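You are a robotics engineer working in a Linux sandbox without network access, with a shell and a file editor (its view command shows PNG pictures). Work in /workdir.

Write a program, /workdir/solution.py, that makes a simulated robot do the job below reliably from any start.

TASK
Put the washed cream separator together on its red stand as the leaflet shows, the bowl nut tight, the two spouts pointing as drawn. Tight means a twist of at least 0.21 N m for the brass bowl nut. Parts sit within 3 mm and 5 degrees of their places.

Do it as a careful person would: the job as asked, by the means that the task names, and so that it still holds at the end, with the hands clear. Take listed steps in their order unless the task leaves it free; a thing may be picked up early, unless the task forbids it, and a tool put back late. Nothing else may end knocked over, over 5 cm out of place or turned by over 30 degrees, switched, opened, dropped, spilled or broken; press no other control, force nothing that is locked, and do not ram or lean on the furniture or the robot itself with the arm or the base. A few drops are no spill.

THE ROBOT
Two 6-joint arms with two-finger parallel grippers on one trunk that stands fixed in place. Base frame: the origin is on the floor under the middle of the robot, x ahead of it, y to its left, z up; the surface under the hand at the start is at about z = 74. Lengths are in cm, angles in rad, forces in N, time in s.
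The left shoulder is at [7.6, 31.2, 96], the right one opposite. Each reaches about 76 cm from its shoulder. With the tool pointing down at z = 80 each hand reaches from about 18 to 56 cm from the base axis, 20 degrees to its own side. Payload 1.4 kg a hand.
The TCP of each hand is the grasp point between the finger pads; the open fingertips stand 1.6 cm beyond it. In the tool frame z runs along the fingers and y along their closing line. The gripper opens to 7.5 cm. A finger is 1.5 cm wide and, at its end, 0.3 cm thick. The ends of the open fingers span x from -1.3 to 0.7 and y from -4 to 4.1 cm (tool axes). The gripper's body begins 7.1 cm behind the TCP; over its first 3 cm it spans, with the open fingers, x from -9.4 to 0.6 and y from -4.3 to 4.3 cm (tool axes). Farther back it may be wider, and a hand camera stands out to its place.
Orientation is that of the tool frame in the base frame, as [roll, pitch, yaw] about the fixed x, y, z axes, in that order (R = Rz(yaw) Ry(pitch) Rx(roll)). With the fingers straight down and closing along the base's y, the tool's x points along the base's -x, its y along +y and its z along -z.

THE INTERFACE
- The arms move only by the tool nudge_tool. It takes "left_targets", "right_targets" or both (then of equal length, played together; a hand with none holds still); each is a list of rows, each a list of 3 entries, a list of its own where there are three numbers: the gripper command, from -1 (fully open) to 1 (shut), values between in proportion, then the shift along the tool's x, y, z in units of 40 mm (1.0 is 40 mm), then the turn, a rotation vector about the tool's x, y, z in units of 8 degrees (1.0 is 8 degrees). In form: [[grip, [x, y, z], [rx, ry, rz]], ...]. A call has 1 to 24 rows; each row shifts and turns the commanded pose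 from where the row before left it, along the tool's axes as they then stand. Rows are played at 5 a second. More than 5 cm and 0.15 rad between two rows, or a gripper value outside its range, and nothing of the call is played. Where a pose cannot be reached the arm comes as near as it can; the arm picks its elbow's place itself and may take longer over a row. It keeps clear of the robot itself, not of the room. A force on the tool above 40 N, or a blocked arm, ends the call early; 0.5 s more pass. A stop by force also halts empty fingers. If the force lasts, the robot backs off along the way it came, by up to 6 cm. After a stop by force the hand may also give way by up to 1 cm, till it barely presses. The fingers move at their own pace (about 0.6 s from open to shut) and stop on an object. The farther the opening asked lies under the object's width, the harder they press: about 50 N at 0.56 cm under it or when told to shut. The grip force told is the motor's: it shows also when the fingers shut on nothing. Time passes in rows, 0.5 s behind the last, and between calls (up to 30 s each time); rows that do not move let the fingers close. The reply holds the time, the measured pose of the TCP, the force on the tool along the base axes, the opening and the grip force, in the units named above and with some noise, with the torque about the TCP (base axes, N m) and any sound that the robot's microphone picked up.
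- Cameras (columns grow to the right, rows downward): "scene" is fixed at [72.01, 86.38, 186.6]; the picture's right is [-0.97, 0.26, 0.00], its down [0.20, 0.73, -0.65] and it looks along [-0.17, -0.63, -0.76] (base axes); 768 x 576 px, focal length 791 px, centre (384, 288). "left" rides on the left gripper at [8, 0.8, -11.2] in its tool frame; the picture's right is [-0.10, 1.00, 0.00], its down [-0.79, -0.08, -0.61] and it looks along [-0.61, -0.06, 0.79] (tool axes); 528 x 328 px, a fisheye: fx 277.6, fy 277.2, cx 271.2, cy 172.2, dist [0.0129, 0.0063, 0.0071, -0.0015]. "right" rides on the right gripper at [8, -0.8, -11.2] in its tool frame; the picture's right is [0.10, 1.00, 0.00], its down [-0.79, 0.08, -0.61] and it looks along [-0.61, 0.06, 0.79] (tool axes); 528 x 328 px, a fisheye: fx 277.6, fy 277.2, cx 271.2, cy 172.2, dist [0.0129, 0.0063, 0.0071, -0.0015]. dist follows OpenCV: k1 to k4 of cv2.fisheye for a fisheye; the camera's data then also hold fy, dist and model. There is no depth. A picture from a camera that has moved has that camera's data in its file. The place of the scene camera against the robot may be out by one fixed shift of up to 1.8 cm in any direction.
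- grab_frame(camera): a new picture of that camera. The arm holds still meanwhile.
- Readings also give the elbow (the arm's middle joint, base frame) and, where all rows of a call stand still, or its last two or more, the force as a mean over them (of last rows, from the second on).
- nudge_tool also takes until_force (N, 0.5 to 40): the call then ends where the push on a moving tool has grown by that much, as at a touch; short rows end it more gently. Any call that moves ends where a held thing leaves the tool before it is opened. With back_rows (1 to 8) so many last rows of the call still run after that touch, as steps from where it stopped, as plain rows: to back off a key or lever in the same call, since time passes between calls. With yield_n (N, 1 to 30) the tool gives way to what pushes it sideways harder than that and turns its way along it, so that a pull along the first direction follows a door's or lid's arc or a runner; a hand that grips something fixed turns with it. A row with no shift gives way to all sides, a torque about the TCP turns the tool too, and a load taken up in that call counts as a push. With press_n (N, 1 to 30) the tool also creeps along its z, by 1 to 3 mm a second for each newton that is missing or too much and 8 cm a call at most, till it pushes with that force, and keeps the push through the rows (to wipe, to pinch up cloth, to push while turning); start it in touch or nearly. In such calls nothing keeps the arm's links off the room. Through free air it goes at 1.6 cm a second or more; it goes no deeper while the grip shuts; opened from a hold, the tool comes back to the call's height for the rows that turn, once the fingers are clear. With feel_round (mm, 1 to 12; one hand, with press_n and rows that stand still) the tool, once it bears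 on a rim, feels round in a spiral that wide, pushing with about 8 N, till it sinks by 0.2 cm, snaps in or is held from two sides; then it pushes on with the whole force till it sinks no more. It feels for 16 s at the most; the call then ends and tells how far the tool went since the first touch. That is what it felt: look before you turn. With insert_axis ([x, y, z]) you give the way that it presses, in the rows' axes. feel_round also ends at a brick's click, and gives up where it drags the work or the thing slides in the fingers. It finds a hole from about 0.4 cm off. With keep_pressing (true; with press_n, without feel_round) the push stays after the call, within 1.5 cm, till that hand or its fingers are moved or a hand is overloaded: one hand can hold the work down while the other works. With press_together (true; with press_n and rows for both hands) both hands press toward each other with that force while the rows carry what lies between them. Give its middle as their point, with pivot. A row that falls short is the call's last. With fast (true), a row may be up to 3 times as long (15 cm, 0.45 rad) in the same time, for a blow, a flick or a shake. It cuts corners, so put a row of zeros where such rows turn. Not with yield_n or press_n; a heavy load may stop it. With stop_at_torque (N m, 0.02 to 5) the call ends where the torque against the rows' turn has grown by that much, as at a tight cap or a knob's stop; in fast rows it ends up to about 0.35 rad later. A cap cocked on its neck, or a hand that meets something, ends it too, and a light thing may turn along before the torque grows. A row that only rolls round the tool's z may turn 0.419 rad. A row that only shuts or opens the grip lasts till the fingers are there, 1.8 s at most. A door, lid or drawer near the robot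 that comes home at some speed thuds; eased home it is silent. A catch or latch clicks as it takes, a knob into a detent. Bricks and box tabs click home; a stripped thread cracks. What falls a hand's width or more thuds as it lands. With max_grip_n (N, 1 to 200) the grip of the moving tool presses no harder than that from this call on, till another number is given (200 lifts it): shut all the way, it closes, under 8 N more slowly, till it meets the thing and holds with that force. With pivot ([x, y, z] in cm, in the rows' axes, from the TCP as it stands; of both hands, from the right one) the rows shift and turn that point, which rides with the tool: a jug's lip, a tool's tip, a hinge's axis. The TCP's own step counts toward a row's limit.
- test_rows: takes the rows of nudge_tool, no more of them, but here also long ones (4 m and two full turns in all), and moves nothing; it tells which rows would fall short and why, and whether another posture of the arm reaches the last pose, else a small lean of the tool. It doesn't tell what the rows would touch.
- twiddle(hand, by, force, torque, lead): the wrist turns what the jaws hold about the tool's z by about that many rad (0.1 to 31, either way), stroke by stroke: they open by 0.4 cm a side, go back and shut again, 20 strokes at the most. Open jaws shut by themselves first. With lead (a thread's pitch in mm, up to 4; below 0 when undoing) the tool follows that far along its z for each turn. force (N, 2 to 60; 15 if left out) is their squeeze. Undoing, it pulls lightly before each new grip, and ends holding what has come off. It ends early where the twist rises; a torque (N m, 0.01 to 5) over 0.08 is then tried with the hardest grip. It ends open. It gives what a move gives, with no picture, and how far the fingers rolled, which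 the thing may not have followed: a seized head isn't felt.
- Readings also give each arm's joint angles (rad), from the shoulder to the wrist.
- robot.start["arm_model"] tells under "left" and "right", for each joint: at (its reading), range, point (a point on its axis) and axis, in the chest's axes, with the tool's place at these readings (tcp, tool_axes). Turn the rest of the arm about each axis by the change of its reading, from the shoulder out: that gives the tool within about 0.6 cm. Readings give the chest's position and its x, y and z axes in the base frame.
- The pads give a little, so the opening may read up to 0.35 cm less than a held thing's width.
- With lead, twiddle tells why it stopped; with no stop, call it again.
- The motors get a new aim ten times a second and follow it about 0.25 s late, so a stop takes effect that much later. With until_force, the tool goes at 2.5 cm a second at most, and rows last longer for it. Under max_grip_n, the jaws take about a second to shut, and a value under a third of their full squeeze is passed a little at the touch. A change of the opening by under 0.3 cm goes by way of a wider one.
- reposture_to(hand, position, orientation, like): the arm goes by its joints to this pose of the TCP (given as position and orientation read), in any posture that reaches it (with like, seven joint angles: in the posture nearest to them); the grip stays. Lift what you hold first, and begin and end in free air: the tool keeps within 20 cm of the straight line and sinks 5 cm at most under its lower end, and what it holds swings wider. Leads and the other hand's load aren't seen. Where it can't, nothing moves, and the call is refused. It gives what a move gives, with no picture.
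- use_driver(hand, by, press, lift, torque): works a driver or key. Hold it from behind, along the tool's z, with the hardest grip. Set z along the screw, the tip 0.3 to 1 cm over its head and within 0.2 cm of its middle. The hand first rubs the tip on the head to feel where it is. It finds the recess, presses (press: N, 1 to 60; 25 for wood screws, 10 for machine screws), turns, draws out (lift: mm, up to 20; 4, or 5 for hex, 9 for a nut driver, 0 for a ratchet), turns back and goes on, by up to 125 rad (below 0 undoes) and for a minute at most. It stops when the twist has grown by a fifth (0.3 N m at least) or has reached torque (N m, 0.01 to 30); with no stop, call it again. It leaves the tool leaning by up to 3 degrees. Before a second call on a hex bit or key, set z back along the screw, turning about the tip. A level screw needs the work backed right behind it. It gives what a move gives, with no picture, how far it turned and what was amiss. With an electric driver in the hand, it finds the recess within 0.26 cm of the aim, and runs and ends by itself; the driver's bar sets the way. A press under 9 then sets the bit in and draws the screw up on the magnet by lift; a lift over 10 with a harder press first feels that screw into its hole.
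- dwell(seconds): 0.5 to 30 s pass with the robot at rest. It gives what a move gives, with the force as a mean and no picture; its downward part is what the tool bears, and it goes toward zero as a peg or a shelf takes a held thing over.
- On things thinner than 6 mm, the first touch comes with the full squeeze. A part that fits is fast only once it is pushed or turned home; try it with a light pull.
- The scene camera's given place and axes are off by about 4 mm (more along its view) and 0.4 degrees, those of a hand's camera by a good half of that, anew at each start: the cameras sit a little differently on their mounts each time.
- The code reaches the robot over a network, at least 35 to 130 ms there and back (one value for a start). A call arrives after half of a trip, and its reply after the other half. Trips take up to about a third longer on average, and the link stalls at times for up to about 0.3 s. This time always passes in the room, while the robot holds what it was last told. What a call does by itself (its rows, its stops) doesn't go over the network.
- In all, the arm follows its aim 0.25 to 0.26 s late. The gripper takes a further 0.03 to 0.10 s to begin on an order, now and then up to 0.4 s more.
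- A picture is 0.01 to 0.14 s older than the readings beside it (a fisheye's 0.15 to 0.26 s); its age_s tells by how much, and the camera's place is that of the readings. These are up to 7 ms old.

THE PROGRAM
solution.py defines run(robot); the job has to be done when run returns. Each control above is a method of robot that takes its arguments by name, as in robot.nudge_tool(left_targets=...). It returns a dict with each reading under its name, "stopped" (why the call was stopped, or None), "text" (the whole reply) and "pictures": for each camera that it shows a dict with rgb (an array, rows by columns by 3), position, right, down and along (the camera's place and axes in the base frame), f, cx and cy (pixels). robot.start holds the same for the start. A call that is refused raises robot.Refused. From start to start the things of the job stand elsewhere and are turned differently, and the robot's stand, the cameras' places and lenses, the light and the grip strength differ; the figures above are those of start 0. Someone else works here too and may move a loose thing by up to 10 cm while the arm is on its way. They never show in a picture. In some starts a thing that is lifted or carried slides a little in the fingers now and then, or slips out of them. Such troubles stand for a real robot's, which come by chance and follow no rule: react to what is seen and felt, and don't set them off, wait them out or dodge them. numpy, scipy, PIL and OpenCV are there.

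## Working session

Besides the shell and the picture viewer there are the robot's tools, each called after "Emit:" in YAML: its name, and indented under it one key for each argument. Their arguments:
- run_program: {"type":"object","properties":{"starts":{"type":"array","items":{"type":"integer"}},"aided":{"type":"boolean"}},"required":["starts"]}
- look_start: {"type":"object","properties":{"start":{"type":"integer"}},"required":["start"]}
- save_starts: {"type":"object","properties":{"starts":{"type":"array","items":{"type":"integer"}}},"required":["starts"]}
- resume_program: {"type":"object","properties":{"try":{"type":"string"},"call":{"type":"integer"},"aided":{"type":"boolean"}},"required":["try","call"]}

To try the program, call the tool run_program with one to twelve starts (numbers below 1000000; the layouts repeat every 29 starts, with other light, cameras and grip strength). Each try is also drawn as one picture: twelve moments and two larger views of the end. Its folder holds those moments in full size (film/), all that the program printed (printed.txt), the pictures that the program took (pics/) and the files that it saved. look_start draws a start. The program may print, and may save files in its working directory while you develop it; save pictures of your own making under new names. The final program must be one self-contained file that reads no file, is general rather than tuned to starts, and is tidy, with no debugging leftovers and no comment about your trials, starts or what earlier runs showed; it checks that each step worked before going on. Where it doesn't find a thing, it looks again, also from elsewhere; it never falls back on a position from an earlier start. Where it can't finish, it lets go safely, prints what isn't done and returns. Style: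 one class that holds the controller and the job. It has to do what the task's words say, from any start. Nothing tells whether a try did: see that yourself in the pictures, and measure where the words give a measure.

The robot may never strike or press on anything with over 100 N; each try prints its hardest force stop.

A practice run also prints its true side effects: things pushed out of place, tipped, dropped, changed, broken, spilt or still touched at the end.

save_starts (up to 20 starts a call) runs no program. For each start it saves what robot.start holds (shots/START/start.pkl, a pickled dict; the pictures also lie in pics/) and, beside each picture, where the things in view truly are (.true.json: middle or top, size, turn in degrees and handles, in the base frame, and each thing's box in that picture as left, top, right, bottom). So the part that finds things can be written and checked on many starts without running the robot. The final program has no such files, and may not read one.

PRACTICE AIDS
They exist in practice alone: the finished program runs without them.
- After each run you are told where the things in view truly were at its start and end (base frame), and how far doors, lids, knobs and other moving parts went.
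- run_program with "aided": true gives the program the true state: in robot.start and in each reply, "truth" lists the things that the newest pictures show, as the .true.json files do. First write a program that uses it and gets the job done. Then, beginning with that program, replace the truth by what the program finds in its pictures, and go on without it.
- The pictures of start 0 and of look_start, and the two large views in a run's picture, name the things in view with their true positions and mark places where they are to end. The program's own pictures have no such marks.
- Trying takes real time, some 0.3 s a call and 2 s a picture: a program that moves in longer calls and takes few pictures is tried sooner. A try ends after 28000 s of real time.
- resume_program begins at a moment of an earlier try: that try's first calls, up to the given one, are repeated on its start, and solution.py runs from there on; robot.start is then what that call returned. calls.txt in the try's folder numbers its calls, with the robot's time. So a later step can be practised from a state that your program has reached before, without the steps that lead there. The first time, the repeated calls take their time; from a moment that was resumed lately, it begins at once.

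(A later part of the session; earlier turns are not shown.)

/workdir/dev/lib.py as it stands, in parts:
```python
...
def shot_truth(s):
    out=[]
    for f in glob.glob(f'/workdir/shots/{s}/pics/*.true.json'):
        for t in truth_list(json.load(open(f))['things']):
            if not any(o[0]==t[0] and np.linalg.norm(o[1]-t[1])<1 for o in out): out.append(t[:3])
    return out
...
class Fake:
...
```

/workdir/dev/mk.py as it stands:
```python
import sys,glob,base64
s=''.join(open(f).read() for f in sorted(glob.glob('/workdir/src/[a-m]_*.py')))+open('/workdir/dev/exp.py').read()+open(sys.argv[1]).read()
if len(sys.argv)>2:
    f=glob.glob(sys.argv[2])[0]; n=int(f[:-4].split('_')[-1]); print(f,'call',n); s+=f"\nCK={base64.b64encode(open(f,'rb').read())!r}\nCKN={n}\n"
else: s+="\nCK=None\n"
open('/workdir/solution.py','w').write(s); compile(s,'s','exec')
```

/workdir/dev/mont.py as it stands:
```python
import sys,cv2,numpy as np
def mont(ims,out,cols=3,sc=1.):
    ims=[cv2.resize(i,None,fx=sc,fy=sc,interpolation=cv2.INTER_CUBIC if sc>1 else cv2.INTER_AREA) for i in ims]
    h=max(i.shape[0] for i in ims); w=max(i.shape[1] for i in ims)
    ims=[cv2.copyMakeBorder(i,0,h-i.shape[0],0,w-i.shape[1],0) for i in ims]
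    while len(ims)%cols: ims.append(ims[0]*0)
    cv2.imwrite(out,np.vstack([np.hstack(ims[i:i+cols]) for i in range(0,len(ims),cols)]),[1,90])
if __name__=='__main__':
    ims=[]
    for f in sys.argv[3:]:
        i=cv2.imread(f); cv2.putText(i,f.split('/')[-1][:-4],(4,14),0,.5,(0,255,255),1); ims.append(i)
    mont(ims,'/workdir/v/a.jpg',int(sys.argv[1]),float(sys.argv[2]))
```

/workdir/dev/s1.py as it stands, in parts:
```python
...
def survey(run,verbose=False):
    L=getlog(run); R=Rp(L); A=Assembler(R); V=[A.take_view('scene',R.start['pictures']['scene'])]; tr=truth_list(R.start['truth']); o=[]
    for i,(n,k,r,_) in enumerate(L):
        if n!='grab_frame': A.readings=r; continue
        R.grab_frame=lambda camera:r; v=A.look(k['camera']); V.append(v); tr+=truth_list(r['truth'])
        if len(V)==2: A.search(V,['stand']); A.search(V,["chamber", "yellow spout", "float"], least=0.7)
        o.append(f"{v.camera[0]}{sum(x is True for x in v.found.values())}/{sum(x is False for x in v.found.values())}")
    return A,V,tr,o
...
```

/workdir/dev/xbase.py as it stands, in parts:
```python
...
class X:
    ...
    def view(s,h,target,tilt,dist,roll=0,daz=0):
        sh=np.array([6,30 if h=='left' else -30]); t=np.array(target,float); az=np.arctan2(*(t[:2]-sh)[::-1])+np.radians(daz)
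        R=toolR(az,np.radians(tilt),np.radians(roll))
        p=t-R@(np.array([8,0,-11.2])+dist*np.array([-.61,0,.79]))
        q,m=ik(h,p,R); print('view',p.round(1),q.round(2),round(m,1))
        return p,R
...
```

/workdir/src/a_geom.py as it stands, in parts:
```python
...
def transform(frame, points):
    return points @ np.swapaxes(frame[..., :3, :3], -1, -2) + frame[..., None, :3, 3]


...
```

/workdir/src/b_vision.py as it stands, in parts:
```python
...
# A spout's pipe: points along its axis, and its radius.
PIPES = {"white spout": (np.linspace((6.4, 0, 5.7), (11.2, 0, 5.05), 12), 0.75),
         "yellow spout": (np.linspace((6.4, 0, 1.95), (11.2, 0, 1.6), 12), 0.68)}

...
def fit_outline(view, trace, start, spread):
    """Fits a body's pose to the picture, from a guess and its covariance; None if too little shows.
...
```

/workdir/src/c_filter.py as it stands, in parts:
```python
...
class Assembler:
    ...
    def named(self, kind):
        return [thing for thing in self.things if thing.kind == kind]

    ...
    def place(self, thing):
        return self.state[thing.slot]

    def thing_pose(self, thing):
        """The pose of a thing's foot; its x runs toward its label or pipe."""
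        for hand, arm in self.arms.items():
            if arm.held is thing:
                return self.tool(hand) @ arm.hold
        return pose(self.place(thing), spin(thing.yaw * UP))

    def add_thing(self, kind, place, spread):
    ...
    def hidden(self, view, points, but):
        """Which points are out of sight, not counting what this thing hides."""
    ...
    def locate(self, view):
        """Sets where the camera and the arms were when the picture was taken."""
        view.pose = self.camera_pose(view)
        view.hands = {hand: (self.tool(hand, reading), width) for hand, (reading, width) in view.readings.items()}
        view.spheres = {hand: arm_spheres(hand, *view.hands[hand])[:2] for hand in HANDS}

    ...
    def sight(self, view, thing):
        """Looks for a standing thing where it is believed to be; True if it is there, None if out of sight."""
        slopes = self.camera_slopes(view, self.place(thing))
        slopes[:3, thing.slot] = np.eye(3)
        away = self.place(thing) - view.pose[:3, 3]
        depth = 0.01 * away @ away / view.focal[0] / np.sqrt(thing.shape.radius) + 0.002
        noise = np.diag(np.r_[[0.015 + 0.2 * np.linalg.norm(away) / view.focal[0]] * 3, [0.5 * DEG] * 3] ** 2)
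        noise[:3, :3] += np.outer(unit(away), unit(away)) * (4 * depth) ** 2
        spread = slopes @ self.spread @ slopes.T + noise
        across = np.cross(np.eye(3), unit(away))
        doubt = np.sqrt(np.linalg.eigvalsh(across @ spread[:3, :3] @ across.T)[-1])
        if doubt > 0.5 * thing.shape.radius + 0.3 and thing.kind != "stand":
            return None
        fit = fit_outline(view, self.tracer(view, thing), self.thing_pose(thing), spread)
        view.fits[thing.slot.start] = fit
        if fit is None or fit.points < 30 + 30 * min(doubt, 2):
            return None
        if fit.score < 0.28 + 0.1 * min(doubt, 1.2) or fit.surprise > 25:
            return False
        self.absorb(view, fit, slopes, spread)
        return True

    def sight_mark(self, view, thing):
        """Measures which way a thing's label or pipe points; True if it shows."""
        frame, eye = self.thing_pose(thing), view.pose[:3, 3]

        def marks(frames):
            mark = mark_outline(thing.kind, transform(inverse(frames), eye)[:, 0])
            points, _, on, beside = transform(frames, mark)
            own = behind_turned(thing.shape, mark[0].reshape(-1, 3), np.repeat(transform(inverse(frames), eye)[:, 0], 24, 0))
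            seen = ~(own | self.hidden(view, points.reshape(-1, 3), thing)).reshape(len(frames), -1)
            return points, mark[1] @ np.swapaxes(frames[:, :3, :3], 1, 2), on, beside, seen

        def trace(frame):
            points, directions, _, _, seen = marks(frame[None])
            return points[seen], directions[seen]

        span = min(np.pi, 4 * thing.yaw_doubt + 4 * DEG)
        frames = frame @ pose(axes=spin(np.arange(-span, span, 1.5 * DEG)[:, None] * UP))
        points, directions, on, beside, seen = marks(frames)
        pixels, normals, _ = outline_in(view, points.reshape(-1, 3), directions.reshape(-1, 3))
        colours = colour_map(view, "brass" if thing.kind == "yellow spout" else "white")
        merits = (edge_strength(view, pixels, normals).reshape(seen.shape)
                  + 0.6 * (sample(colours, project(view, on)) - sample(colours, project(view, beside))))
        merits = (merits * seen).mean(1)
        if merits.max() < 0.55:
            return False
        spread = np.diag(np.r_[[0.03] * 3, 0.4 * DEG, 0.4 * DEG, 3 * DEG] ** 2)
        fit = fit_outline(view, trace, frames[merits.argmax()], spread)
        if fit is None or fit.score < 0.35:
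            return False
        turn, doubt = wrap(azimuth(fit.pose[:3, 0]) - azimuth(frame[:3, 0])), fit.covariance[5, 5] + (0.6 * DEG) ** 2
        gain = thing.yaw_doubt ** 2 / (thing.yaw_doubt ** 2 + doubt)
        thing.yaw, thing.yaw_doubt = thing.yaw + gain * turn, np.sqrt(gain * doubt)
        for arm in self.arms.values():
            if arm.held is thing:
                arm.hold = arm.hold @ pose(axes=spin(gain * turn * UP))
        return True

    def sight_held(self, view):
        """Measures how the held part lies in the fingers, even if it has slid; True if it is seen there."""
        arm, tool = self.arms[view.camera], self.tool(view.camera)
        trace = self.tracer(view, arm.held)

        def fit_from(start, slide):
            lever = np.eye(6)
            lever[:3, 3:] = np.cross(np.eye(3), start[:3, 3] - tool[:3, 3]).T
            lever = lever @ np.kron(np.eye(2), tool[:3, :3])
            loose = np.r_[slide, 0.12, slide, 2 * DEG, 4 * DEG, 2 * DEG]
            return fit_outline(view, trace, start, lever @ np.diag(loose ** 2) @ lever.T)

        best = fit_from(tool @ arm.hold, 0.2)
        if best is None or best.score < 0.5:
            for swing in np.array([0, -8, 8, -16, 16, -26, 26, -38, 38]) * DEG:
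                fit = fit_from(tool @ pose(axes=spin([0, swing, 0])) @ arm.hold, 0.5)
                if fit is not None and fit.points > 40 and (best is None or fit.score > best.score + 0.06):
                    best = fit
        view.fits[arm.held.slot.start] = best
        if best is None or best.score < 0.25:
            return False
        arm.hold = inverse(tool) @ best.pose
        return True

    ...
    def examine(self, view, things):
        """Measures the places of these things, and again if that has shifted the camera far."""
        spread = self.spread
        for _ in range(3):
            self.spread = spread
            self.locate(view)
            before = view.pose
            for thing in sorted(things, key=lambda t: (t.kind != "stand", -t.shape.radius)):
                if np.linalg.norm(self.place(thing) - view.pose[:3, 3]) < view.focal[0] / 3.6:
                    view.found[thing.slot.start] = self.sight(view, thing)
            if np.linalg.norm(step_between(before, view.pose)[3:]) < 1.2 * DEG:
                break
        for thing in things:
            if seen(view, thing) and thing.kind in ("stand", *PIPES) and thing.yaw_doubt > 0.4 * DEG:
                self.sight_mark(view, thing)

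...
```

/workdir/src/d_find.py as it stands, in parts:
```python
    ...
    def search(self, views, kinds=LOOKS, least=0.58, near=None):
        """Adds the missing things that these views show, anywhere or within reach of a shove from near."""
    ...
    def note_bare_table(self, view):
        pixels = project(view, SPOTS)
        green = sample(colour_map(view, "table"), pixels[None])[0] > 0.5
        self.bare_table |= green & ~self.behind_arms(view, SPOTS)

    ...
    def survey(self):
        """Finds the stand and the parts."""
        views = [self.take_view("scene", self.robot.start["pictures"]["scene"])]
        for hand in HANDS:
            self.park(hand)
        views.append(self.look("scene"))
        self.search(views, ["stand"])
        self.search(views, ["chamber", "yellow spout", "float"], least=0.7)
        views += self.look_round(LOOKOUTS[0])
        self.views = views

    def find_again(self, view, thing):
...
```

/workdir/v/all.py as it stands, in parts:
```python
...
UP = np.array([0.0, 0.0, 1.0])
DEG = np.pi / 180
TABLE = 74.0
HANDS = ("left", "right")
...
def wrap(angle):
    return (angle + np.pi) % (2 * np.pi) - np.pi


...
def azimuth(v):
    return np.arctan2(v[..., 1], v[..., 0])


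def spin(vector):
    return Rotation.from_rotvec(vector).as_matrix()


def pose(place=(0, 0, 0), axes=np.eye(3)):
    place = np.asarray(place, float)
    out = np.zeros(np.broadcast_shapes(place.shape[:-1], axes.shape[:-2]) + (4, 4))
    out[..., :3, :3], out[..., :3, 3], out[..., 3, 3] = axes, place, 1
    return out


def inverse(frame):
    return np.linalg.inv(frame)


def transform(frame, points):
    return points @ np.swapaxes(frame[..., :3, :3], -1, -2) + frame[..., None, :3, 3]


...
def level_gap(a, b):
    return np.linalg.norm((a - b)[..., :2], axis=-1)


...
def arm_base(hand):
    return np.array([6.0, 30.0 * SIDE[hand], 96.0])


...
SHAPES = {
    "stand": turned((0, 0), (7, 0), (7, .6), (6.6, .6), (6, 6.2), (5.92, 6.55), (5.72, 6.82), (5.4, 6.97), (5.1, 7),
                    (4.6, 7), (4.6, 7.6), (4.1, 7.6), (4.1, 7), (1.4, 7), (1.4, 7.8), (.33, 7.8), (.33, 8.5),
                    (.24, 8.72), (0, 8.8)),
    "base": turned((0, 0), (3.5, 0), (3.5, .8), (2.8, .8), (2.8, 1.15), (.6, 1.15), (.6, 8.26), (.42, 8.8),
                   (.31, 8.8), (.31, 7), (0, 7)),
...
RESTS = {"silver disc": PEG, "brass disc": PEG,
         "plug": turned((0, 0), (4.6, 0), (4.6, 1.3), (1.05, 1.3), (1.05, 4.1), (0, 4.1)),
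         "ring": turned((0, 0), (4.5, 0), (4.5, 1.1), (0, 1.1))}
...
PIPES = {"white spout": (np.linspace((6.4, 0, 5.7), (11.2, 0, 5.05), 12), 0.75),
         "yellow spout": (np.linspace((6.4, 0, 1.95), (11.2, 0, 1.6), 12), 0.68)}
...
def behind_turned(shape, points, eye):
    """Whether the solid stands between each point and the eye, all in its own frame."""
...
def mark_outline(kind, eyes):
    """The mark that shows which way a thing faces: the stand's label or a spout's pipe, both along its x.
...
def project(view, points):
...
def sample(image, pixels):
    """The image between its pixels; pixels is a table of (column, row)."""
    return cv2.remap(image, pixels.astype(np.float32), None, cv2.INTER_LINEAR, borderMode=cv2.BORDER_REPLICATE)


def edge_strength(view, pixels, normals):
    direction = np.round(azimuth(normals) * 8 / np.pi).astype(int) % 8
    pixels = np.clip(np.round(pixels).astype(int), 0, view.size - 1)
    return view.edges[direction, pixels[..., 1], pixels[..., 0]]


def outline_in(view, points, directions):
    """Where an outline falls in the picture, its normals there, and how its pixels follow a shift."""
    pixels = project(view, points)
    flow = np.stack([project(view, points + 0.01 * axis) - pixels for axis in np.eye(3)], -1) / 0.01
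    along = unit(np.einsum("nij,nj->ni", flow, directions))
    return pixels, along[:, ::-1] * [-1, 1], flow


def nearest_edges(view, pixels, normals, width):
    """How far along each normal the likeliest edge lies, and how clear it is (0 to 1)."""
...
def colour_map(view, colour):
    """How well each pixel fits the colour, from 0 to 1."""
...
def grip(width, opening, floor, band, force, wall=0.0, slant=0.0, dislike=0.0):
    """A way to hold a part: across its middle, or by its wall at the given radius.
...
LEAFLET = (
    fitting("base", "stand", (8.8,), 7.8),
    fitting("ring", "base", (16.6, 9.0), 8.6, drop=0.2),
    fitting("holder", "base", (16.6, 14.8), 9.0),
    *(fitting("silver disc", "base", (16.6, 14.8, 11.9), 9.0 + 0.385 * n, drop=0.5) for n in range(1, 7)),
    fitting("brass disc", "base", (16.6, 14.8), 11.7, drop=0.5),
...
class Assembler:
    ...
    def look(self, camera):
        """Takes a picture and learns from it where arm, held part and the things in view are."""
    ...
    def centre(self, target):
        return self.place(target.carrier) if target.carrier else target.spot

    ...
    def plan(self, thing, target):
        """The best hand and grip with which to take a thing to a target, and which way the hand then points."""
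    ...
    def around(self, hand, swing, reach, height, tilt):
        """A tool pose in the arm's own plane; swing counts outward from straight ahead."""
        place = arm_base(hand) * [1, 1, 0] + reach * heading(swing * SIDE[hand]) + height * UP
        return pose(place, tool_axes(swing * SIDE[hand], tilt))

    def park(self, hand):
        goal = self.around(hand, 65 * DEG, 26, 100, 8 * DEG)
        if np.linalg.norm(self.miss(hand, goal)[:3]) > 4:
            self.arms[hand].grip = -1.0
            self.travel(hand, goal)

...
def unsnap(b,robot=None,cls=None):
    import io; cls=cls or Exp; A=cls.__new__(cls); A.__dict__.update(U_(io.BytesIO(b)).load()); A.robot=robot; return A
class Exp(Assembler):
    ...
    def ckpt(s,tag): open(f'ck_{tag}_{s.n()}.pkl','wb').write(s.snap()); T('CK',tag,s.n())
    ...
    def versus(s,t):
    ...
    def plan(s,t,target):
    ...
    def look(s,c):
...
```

View /workdir/v/a.jpg

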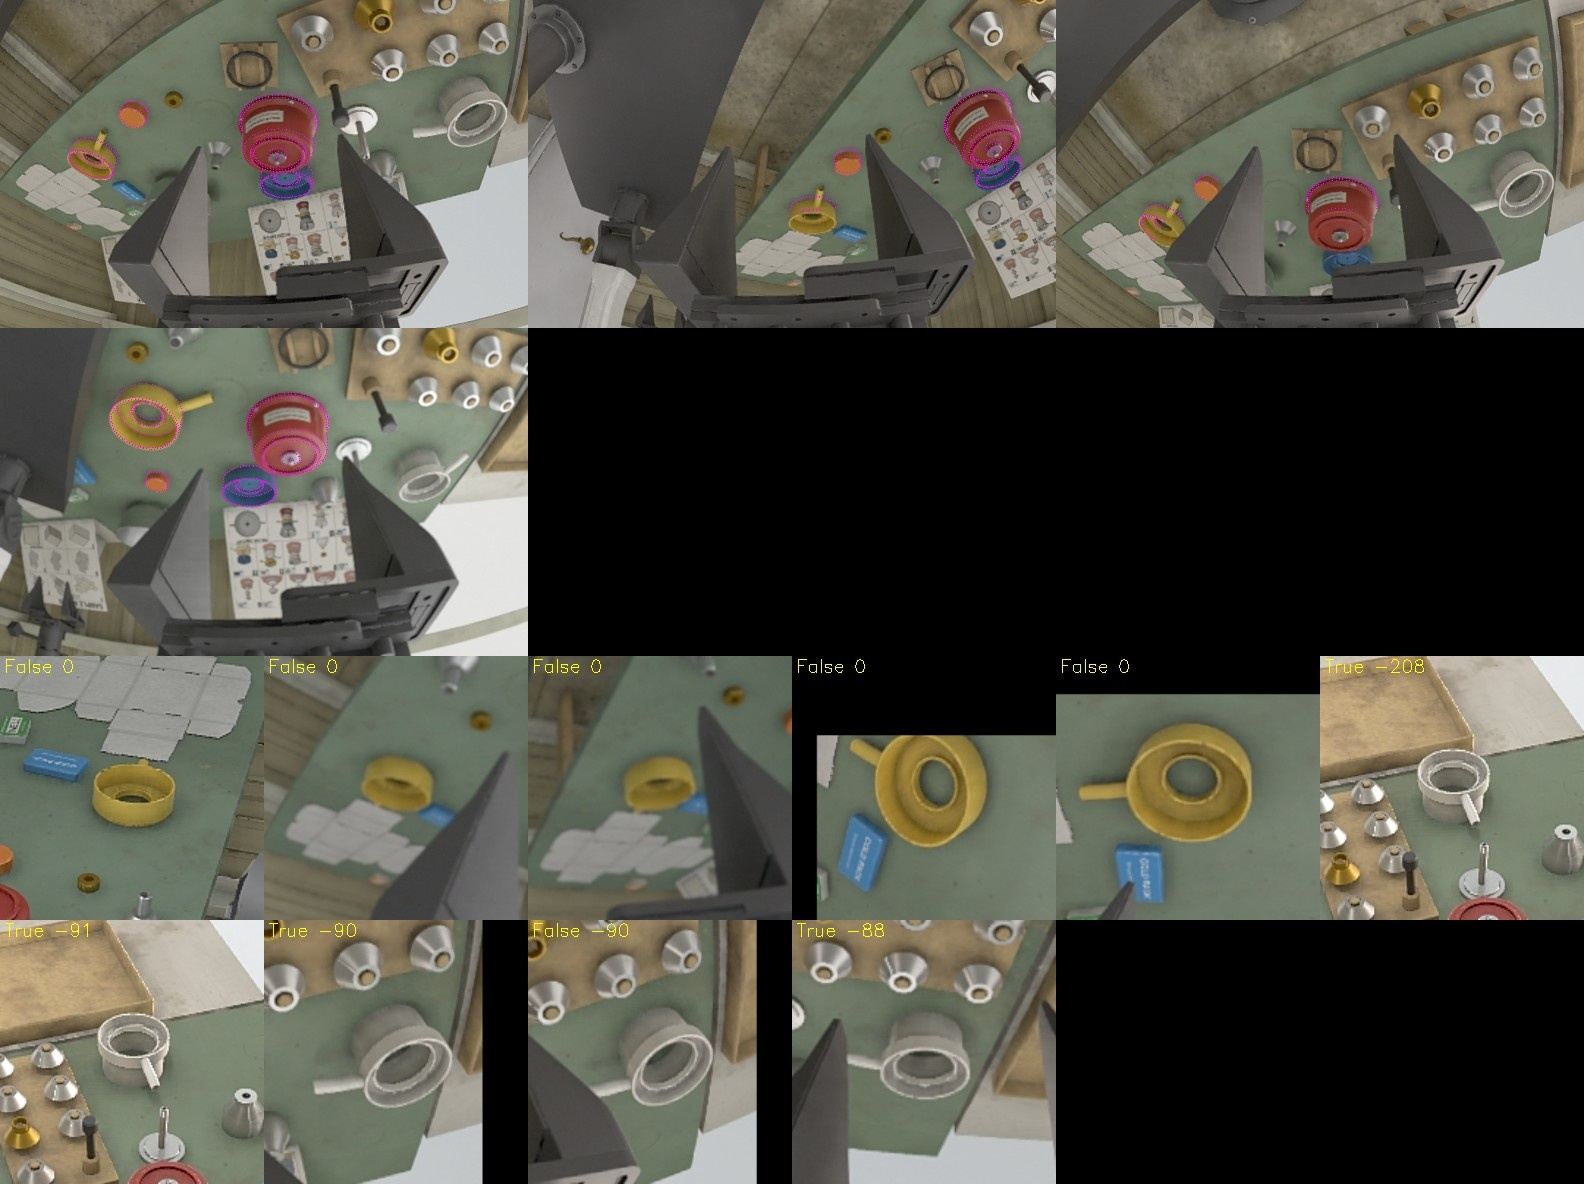

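```bash
cd /workdir/dev; sed -i 's/if fit.score < 0.28 + 0.1 \* min(doubt, 1.2) or/if fit.score < 0.28 + 0.05 * min(doubt, 1) or/' ../src/c_filter.py; cat > s2.py <<'E'
from s1 import *
import lib
D=[]
for s in (0,6,7,10,12,13,17,20):
    run=f'020_start{s}'; A,V,tr,o=survey(run)
    for kind in PIPES:
        x=[x for x in tr if x[0]==kind][0]
        if not A.named(kind): A.add_thing(kind,x[1],(.6,.6,.03))
        t=A.named(kind)[0]
        for v in V:
            A.locate(v)
            if A.sight(v,t) and np.linalg.norm(A.place(t)-v.pose[:3,3])<v.focal[0]/4.5:
                F=pose(v.fits[t.slot.start].pose[:3,3],spin(x[2]*UP)); ax=transform(F,PIPES[kind][0])
                if not A.hidden(v,ax,t).any(): colour_map(v,'white'); D.append((kind,v,F))
pickle.dump(D,open('/tmp/pipes.pkl','wb')); print(len(D))
E
python s2.py; python - <<'E'
from lib import *
D=pickle.load(open('/tmp/pipes.pkl','rb'))
for kind in PIPES:
    DD=[d for d in D if d[0]==kind]
    def sc(z0,z1,r,x1=11.2,full=False):
        PIPES[kind]=(np.linspace((6.4,0,z0),(x1,0,z1),12),r); o=[]
        for k,v,F in DD:
            eye=transform(inverse(F),v.pose[:3,3]); m=mark_outline(kind,eye)[:,0]; P=transform(F,m[0]); d=m[1]@F[:3,:3].T
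            px,n,_=outline_in(v,P,d); dist,cl=nearest_edges(v,px,n,2); vis=~behind_turned(SHAPES[kind],m[0],eye[0])
            c=colour_map(v,'brass' if 'yel' in kind else 'white')
            o.append((np.mean(cl*np.exp(-.5*(dist/.7)**2)*vis),(edge_strength(v,px,n)*vis).mean(),(sample(c,project(v,transform(F,m[2]))[None])*vis).mean(),(sample(c,project(v,transform(F,m[3]))[None])*vis).mean()))
        return np.array(o) if full else np.mean(o,0)[0]
    p0=[*PIPES[kind][0][[0,-1],2],PIPES[kind][1]]; print(kind,len(DD),p0,sc(*p0))
    best=max(((sc(a,b,r),a,b,r) for a in p0[0]+np.arange(-.6,.7,.2) for b in p0[1]+np.arange(-.9,1,.2) for r in (.6,.7,.8)))
    print(np.round(best,2)); o=sc(*best[1:],full=True); print(np.percentile(o,[10,50,90],axis=0))
    print('len',[(x,round(float(sc(*best[1:],x1=x)),2)) for x in (10,10.6,11.2,11.6,12,12.5)])
    if 'yel' in kind:
        T=np.array([sample(v.tints,project(v,transform(F,PIPES[kind][0]))[None])[0].mean(0) for k,v,F in DD]); print(np.percentile(T,[0,10,50,90,100],axis=0))
E
```

```text
53
white spout 30 [np.float64(5.7), np.float64(5.05), 0.75] 0.5929111853445354
[0.64 5.5  4.95 0.8 ]
[[0.4  0.71 0.83 0.22]
 [0.64 0.86 1.   0.44]
 [0.87 0.92 1.   0.76]]
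len [(10, 0.6), (10.6, 0.63), (11.2, 0.64), (11.6, 0.63), (12, 0.6), (12.5, 0.55)]
yellow spout 23 [np.float64(1.95), np.float64(1.6), 0.68] 0.7447190996233711
[0.8  2.15 1.5  0.7 ]
[[0.69 0.76 0.88 0.02]
 [0.84 0.87 1.   0.07]
 [0.94 0.9  1.   0.3 ]]
len [(10, 0.74), (10.6, 0.78), (11.2, 0.8), (11.6, 0.79), (12, 0.75), (12.5, 0.7)]
[[ 0.25 -0.78  0.13]
 [ 0.26 -0.71  0.18]
 [ 0.27 -0.5   0.3 ]
 [ 0.32 -0.46  0.37]
 [ 0.37 -0.4   0.42]]
```

```bash
cd /workdir; python - <<'E'
p='/workdir/src/b_vision.py'; s=open(p).read()
s=s.replace("(np.linspace((6.4, 0, 5.7), (11.2, 0, 5.05), 12), 0.75)","(np.linspace((6.4, 0, 5.55), (11.2, 0, 4.95), 12), 0.78)").replace("(np.linspace((6.4, 0, 1.95), (11.2, 0, 1.6), 12), 0.68)","(np.linspace((6.4, 0, 2.15), (11.2, 0, 1.5), 12), 0.7)")
open(p,'w').write(s)
p='/workdir/src/c_filter.py'; s=open(p).read()
old=s[s.index("    def sight_mark("):s.index("    def sight_held(")]
new='''    def sight_mark(self, view, thing):
        """Measures which way a thing's label or pipe points; True if it shows."""
        frame, eye = self.thing_pose(thing), view.pose[:3, 3]

        def marks(frames):
            eyes = transform(inverse(frames), eye)[:, 0]
            mark = mark_outline(thing.kind, eyes)
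            points, _, on, beside = transform(frames, mark)
            hidden = behind_turned(thing.shape, mark[0].reshape(-1, 3), np.repeat(eyes, mark.shape[2], 0))
            shown = ~(hidden | self.hidden(view, points.reshape(-1, 3), thing)).reshape(len(frames), -1)
            return points, mark[1] @ np.swapaxes(frames[:, :3, :3], 1, 2), on, beside, shown

        def trace(frame):
            points, directions, _, _, shown = marks(frame[None])
            return points[shown], directions[shown]

        turns = wrap(np.arange(240) * 1.5 * DEG)
        frames = frame @ pose(axes=spin(turns[:, None] * UP))
        points, directions, on, beside, shown = marks(frames)
        pixels, normals, _ = outline_in(view, points.reshape(-1, 3), directions.reshape(-1, 3))
        colours = colour_map(view, "brass" if thing.kind == "yellow spout" else "white")
        merits = (edge_strength(view, pixels, normals).reshape(shown.shape)
                  + 0.6 * (sample(colours, project(view, on)) - sample(colours, project(view, beside))))
        merits = (merits * shown).mean(1)
        expected = np.abs(turns) < 3 * thing.yaw_doubt + 4 * DEG
        if shown[0].mean() > 0.7 and merits.max() > merits[expected].max() + 0.25:
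            thing.yaw_doubt, expected = np.pi, True
        best = np.argmax(merits * expected)
        spread = np.diag(np.r_[[0.04] * 3, 0.4 * DEG, 0.4 * DEG, 3 * DEG] ** 2)
        fit = merits[best] > 0.6 and fit_outline(view, trace, frames[best], spread)
        if not fit or fit.score < 0.35:
            return False
        turn, doubt = wrap(azimuth(fit.pose[:3, 0]) - azimuth(frame[:3, 0])), fit.covariance[5, 5] + (0.6 * DEG) ** 2
        gain = thing.yaw_doubt ** 2 / (thing.yaw_doubt ** 2 + doubt)
        thing.yaw, thing.yaw_doubt = thing.yaw + gain * turn, max(np.sqrt(gain * doubt), 0.5 * DEG)
        for arm in self.arms.values():
            if arm.held is thing:
                arm.hold = arm.hold @ pose(axes=spin(gain * turn * UP))
        return True

'''
s=s.replace(old,new).replace(' and thing.kind in ("stand", *PIPES) and thing.yaw_doubt > 0.4 * DEG:',' and thing.kind in ("stand", *PIPES):')
open(p,'w').write(s)
E
cd dev; cat > s3.py <<'E'
from s1 import *
import lib
fo=lib.fit_outline
for s in (17,6,26,18):
    run=f'020_start{s}'; A,V,tr,o=survey(run)
    for kind in PIPES:
        x=[x for x in tr if x[0]==kind][0]
        if not A.named(kind): A.add_thing(kind,x[1],(.6,.6,.03))
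        t=A.named(kind)[0]; o=[]
        for v in V:
            A.locate(v)
            if A.sight(v,t):
                F=[]
                def spy(*a): F.append(fo(*a)); return F[-1]
                lib.fit_outline=spy; r=A.sight_mark(v,t); lib.fit_outline=fo
                o.append(f'{v.camera[0]}:'+(f'{azimuth(F[0].pose[:3,0])/DEG:.0f}/{F[0].score:.2f}' if F and F[0] else str(F)))
        print(s,kind,round(x[2]/DEG),'est %.1f'%(t.yaw/DEG),*o)
E
python s3.py
```

```text
17 white spout -117 est -115.9 s:-125/0.24 s:-112/0.26 l:-116/0.82 l:-116/0.78 l:-115/0.82 r:[]
17 yellow spout -85 est -85.1 s:[] l:[] l:[] r:-85/0.81 r:-85/0.76
6 white spout -91 est -89.7 s:-91/0.87 s:-91/0.87 l:-89/0.63 l:[] l:-87/0.61
6 yellow spout 110 est 110.2 s:[] s:110/0.84 l:110/0.82 l:110/0.79 l:111/0.81 r:110/0.78 r:110/0.75
26 white spout -20 est -20.0 s:-20/0.86 s:-20/0.86 l:-20/0.85 l:[None]
26 yellow spout -172 est 0.0 s:[] s:[] l:[] l:[]
18 white spout 138 est 137.9 s:138/0.88 l:138/0.61 l:138/0.70
18 yellow spout -52 est -52.0 s:-52/0.76 s:-52/0.75 l:[]
```

```bash
cd /workdir/dev; cat > s4.py <<'E'
from lib import *
for run in sys.argv[1:]:
    A=unsnap(open(f'../v/A_{run}.pkl','rb').read(),Fake({}),Assembler)
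    s=int(run.split('start')[1])
    for k,p,a in shot_truth(s):
        if k in PIPES: A.named(k)[0].yaw=a
    for h in HANDS:
        T=A.around(h,65*DEG,26,100,8*DEG); A.readings[h+'_position']=T[:3,3]; A.readings[h+'_orientation']=Rotation.from_matrix(T[:3,:3]).as_euler('xyz')
    o=[]; t0=time.time()
    for step in LEAFLET:
        t=min([t for t in A.named(step.kind) if not t.fitted],key=lambda t:min(level_gap(A.place(t),arm_base(h)) for h in HANDS))
        target=A.target(step); p=A.plan(t,target)
        if p.cost>.8: o.append('%s %s %.1f t%.0f a%.0f s%.0f'%(t.kind,p.hand[0],p.cost,np.arccos(-p.grip[2,2])/DEG,wrap(p.bearing-azimuth(A.place(t)-arm_base(p.hand)))/DEG,p.grip[0,3]-p.approach[0,3]))
        if t.resting: A.rests.append((RESTS[t.kind],np.r_[A.place(t)[:2],TABLE]))
        t.resting=False; t.fitted=True; A.state[t.slot]=[*A.centre(target)[:2],TABLE+step.seat]; t.yaw=target.yaw or 0
    st=A.place(A.named('stand')[0])
    print(s,'stand',[round(float(level_gap(st,arm_base(h)))) for h in HANDS],' | '.join(o),'%.0fs'%(time.time()-t0))
E
(python s4.py 020_start{0,6,7,10,18} > /tmp/o1 &  python s4.py 020_start{12,13,17,20,26} > /tmp/o2; wait); cat /tmp/o1 /tmp/o2
```

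```text
0 stand [55, 46] nut l 1.2 t52 a-90 s0 | white spout l 8.4 t68 a-19 s0 41sTraceback (most recent call last):
  File "/workdir/dev/s4.py", line 12, in <module>
    target=A.target(step); p=A.plan(t,target)
                             ~~~~~~^^^^^^^^^^
  File "/workdir/v/all.py", line 1173, in plan
    taking = self.station_cost(hand, place, place[2] + np.array([0, lift_for(thing, way)]), BEARINGS,
                               grip_poses(way, short), way.opening)
  File "/workdir/v/all.py", line 1159, in station_cost
    risk = self.risk(hand, tools, opening, alone=True).max(0)
           ~~~~~~~~~^^^^^^^^^^^^^^^^^^^^^^^^^^^^^^^^^^
  File "/workdir/v/all.py", line 1133, in risk
    own_root = level_gap(transform(tools, np.array([8, 0, -11.6]))[..., 0, :], arm_base(hand))
                         ~~~~~~~~~~~~~~~~~~~~~~~~~~~~~~~~~~~~~~~~~^^^^^^^^^^^
IndexError: index 0 is out of bounds for axis 1 with size 0
Traceback (most recent call last):
  File "/workdir/dev/s4.py", line 12, in <module>
    target=A.target(step); p=A.plan(t,target)
                             ~~~~~~^^^^^^^^^^
  File "/workdir/v/all.py", line 1173, in plan
    taking = self.station_cost(hand, place, place[2] + np.array([0, lift_for(thing, way)]), BEARINGS,
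  File "/workdir/v/all.py", line 1159, in station_cost
    risk = self.risk(hand, tools, opening, alone=True).max(0)
           ~~~~~~~~~^^^^^^^^^^^^^^^^^^^^^^^^^^^^^^^^^^
  File "/workdir/v/all.py", line 1133, in risk
    own_root = level_gap(transform(tools, np.array([8, 0, -11.6]))[..., 0, :], arm_base(hand))
                         ~~~~~~~~~~~~~~~~~~~~~~~~~~~~~~~~~~~~~~~~~^^^^^^^^^^^
IndexError: index 0 is out of bounds for axis 1 with size 0
```

```bash
cd /workdir/dev; sed -i 's/    return points @ np.swapaxes(frame\[..., :3, :3\], -1, -2) + frame/    return np.atleast_2d(points) @ np.swapaxes(frame[..., :3, :3], -1, -2) + frame/' ../src/a_geom.py; (python s4.py 020_start{0,6,7,10,18} > /tmp/o1 &  python s4.py 020_start{12,13,17,20,26} > /tmp/o2; wait); cat /tmp/o1 /tmp/o2; python s3.py
```

```text
0 stand [55, 46] nut l 1.2 t52 a-90 s0 | white spout l 8.4 t68 a-19 s0 56s
6 stand [56, 65] white spout l 1.3 t48 a28 s0 | chamber r 13.0 t60 a-16 s1 35s
7 stand [63, 51]  22s
10 stand [52, 60] holder l 2.2 t35 a-16 s0 | white spout l 1.2 t48 a-43 s0 | float l 21.1 t60 a-38 s0 31s
18 stand [79, 38] white spout r 9.0 t68 a25 s0 21s
12 stand [56, 64] white spout l 23.3 t63 a13 s2 | yellow spout r 1.4 t52 a77 s0 36s
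13 stand [57, 65] yellow spout r 1.3 t52 a-78 s0 | float r 22.1 t60 a4 s0 31s
17 stand [55, 58] white spout l 0.9 t58 a71 s0 | tank r 12.4 t68 a-28 s1 32s
20 stand [50, 53] float r 20.8 t60 a60 s0 25s
26 stand [75, 34] holder r 7.7 t0 a-32 s0 28s
17 white spout -117 est -116.0 s:-116/0.87 s:-116/0.86 l:-117/0.82 l:-116/0.78 l:-115/0.83 r:[]
17 yellow spout -85 est -85.1 s:[] l:[] l:[] r:-85/0.81 r:-85/0.76
6 white spout -91 est -89.7 s:-91/0.87 s:-91/0.87 l:-89/0.62 l:[] l:-87/0.61
6 yellow spout 110 est 110.2 s:[] s:110/0.84 l:110/0.82 l:110/0.79 l:111/0.81 r:110/0.79 r:110/0.76
26 white spout -20 est -20.0 s:-20/0.86 s:-20/0.86 l:-20/0.85 l:[None]
26 yellow spout -172 est 0.0 s:[] s:[] l:[] l:[]
18 white spout 138 est 137.8 s:138/0.85 l:138/0.61 l:138/0.70
18 yellow spout -52 est -52.0 s:-52/0.76 s:-52/0.75 l:[]
```

```bash
cd /workdir; cat leaf.py | head -40; ls pics v/o0 2>/dev/null | head; ls runs/00[345]*/pics | head -60
```

```text
import cv2,numpy as np
im=cv2.imread('shots/5/pics/000_scene.png')
src=(np.float32([[42,494],[640,38],[1029,571],[660,1152]])+.5)/4-.5+np.float32([10,70])
W,H=900,640
dst=np.float32([[0,0],[W,0],[W,H],[0,H]])
H0=cv2.getPerspectiveTransform(src,dst)
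ref=cv2.warpPerspective(im,H0,(W,H),flags=cv2.INTER_CUBIC)
sift=cv2.SIFT_create()
out={}
def feats(g):
    return sift.detectAndCompute(g,None)
import pickle
refs=[]
g=cv2.cvtColor(ref,6)
for sx,sy in ((.5,.5),(.5,.35),(.35,.5)):
    k,d=feats(cv2.resize(g,None,fx=sx,fy=sy,interpolation=cv2.INTER_AREA)); refs.append((np.float32([p.pt for p in k])/[sx,sy],d))
asift=cv2.AffineFeature_create(sift,3)
k,d=asift.detectAndCompute(cv2.resize(g,None,fx=.5,fy=.5,interpolation=cv2.INTER_AREA),None); P=np.float32([p.pt for p in k])*2
for s in range(40):
    im=cv2.imread(f'shots/{s}/pics/000_scene.png')
    k2,d2=feats(cv2.resize(cv2.cvtColor(im,6),None,fx=2,fy=2,interpolation=cv2.INTER_CUBIC))
    m=cv2.BFMatcher().match(d2,d); m=sorted(m,key=lambda x:x.distance)[:250]
    a=np.float32([k2[x.queryIdx].pt for x in m])/2; b=P[[x.trainIdx for x in m]]
    Hh,inl=cv2.findHomography(a,b,cv2.RANSAC,6)
    try:
        w=cv2.warpPerspective(im,Hh,(W,H),flags=cv2.INTER_CUBIC)
        M=np.eye(3,dtype=np.float32)
        _,M=cv2.findTransformECC(g,cv2.cvtColor(w,6),M,cv2.MOTION_HOMOGRAPHY,(3,50,1e-5),None,5)
        Hh=np.linalg.inv(M)@Hh
    except Exception as e: print('ecc fail',s)
    out[s]=cv2.warpPerspective(im,Hh,(W,H),flags=cv2.INTER_CUBIC); print(s,inl.sum(),end='; ')
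pickle.dump(out,open('v/leaf.pkl','wb'))
t=[]
for s in range(40):
    c=out[s][440:,590:].copy(); c=np.clip(c*(200/np.percentile(c,90)),0,255).astype(np.uint8); cv2.putText(c,str(s),(5,20),0,.7,(0,0,255),2); t.append(cv2.resize(c,None,fx=.8,fy=.8))
cv2.imwrite('v/a.jpg',np.vstack([np.hstack(t[i:i+5]) for i in range(0,40,5)]))
v/o0

pics:
runs/003_start5/pics:
000_left.json
000_left.png
000_right.json
000_right.png
000_scene.json
000_scene.png

runs/004_start5/pics:
000_left.json
000_left.png
000_right.json
000_right.png
000_scene.json
000_scene.png
007_left.json
007_left.png
009_left.json
009_left.png
011_left.json
011_left.png
013_left.json
013_left.png
016_left.json
016_left.png
018_left.json
018_left.png
020_left.json
020_left.png
024_right.json
024_right.png
026_right.json
026_right.png
029_right.json
029_right.png
031_right.json
031_right.png
033_right.json
033_right.png
036_right.json
036_right.png
038_right.json
038_right.png
039_scene.json
039_scene.png

runs/005_start5/pics:
000_left.json
000_left.png
000_right.json
000_right.png
000_scene.json
000_scene.png
004_left.json
004_left.png
006_left.json
006_left.png
008_left.json
008_left.png
010_left.json
```

```bash
cd /workdir; python - <<'E'
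import pickle,cv2,numpy as np
o=pickle.load(open('v/leaf.pkl','rb'))
sh={s:cv2.Laplacian(cv2.GaussianBlur(cv2.cvtColor(i,6),(0,0),1.5),5).var()/i.mean()**2 for s,i in o.items()}
ref=cv2.cvtColor(o[5],6).astype(float)
good=[s for s in o if np.corrcoef(ref.ravel(),cv2.cvtColor(o[s],6).ravel())[0,1]>.8]
good=sorted(good,key=lambda s:-sh[s])[:10]
m=np.mean([o[s]*(200/np.percentile(o[s],90)) for s in good],0)
m=m+1.5*(m-cv2.GaussianBlur(m,(0,0),3))
cv2.imwrite('v/a.jpg',cv2.resize(np.clip(m,0,255).astype(np.uint8),None,fx=1.5,fy=1.5,interpolation=cv2.INTER_CUBIC))
E
```

```text
(no output)
```

View /workdir/v/a.jpg

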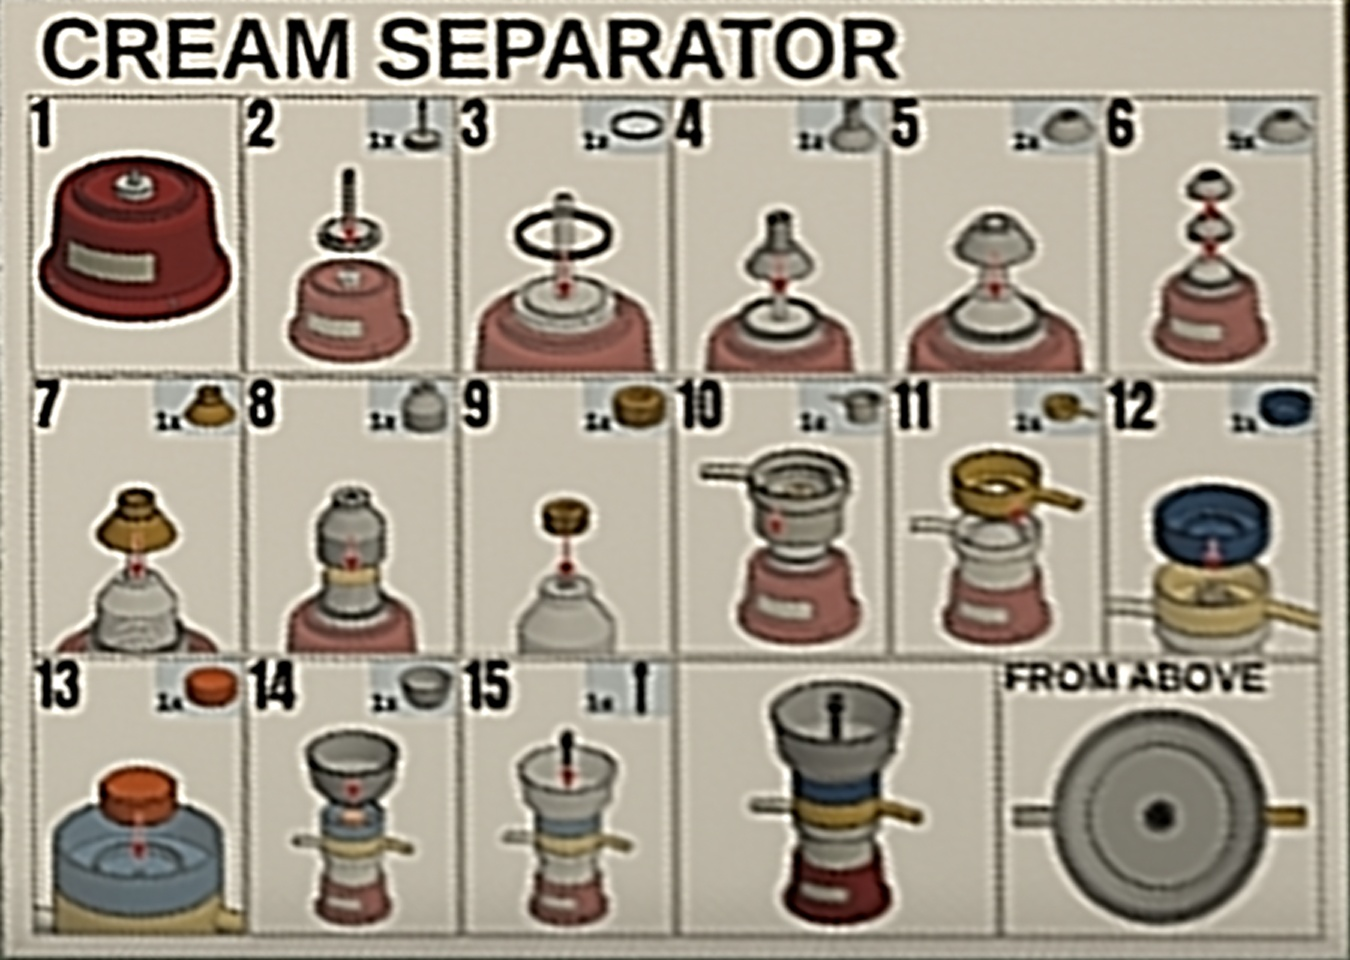

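```bash
cd /workdir; python - <<'E'
p='/workdir/src/d_find.py'; s=open(p).read()
s=s.replace("        self.views = views\n","        self.search(views)\n        for view in views:\n            self.note_bare_table(view)\n")
open(p,'w').write(s)
E
cat > dev/k2.py <<'E'
def job(A):
    A.survey(); A.ckpt('survey')
    for step in LEAFLET[12:]:
        A.fit(step); t=A.focus; A.ckpt(step.kind[:5]); print(A.versus(t))
    A.park('left'); A.park('right'); A.look('scene')
E
cd dev; python mk.py k2.py
```

```text
(no output)
```

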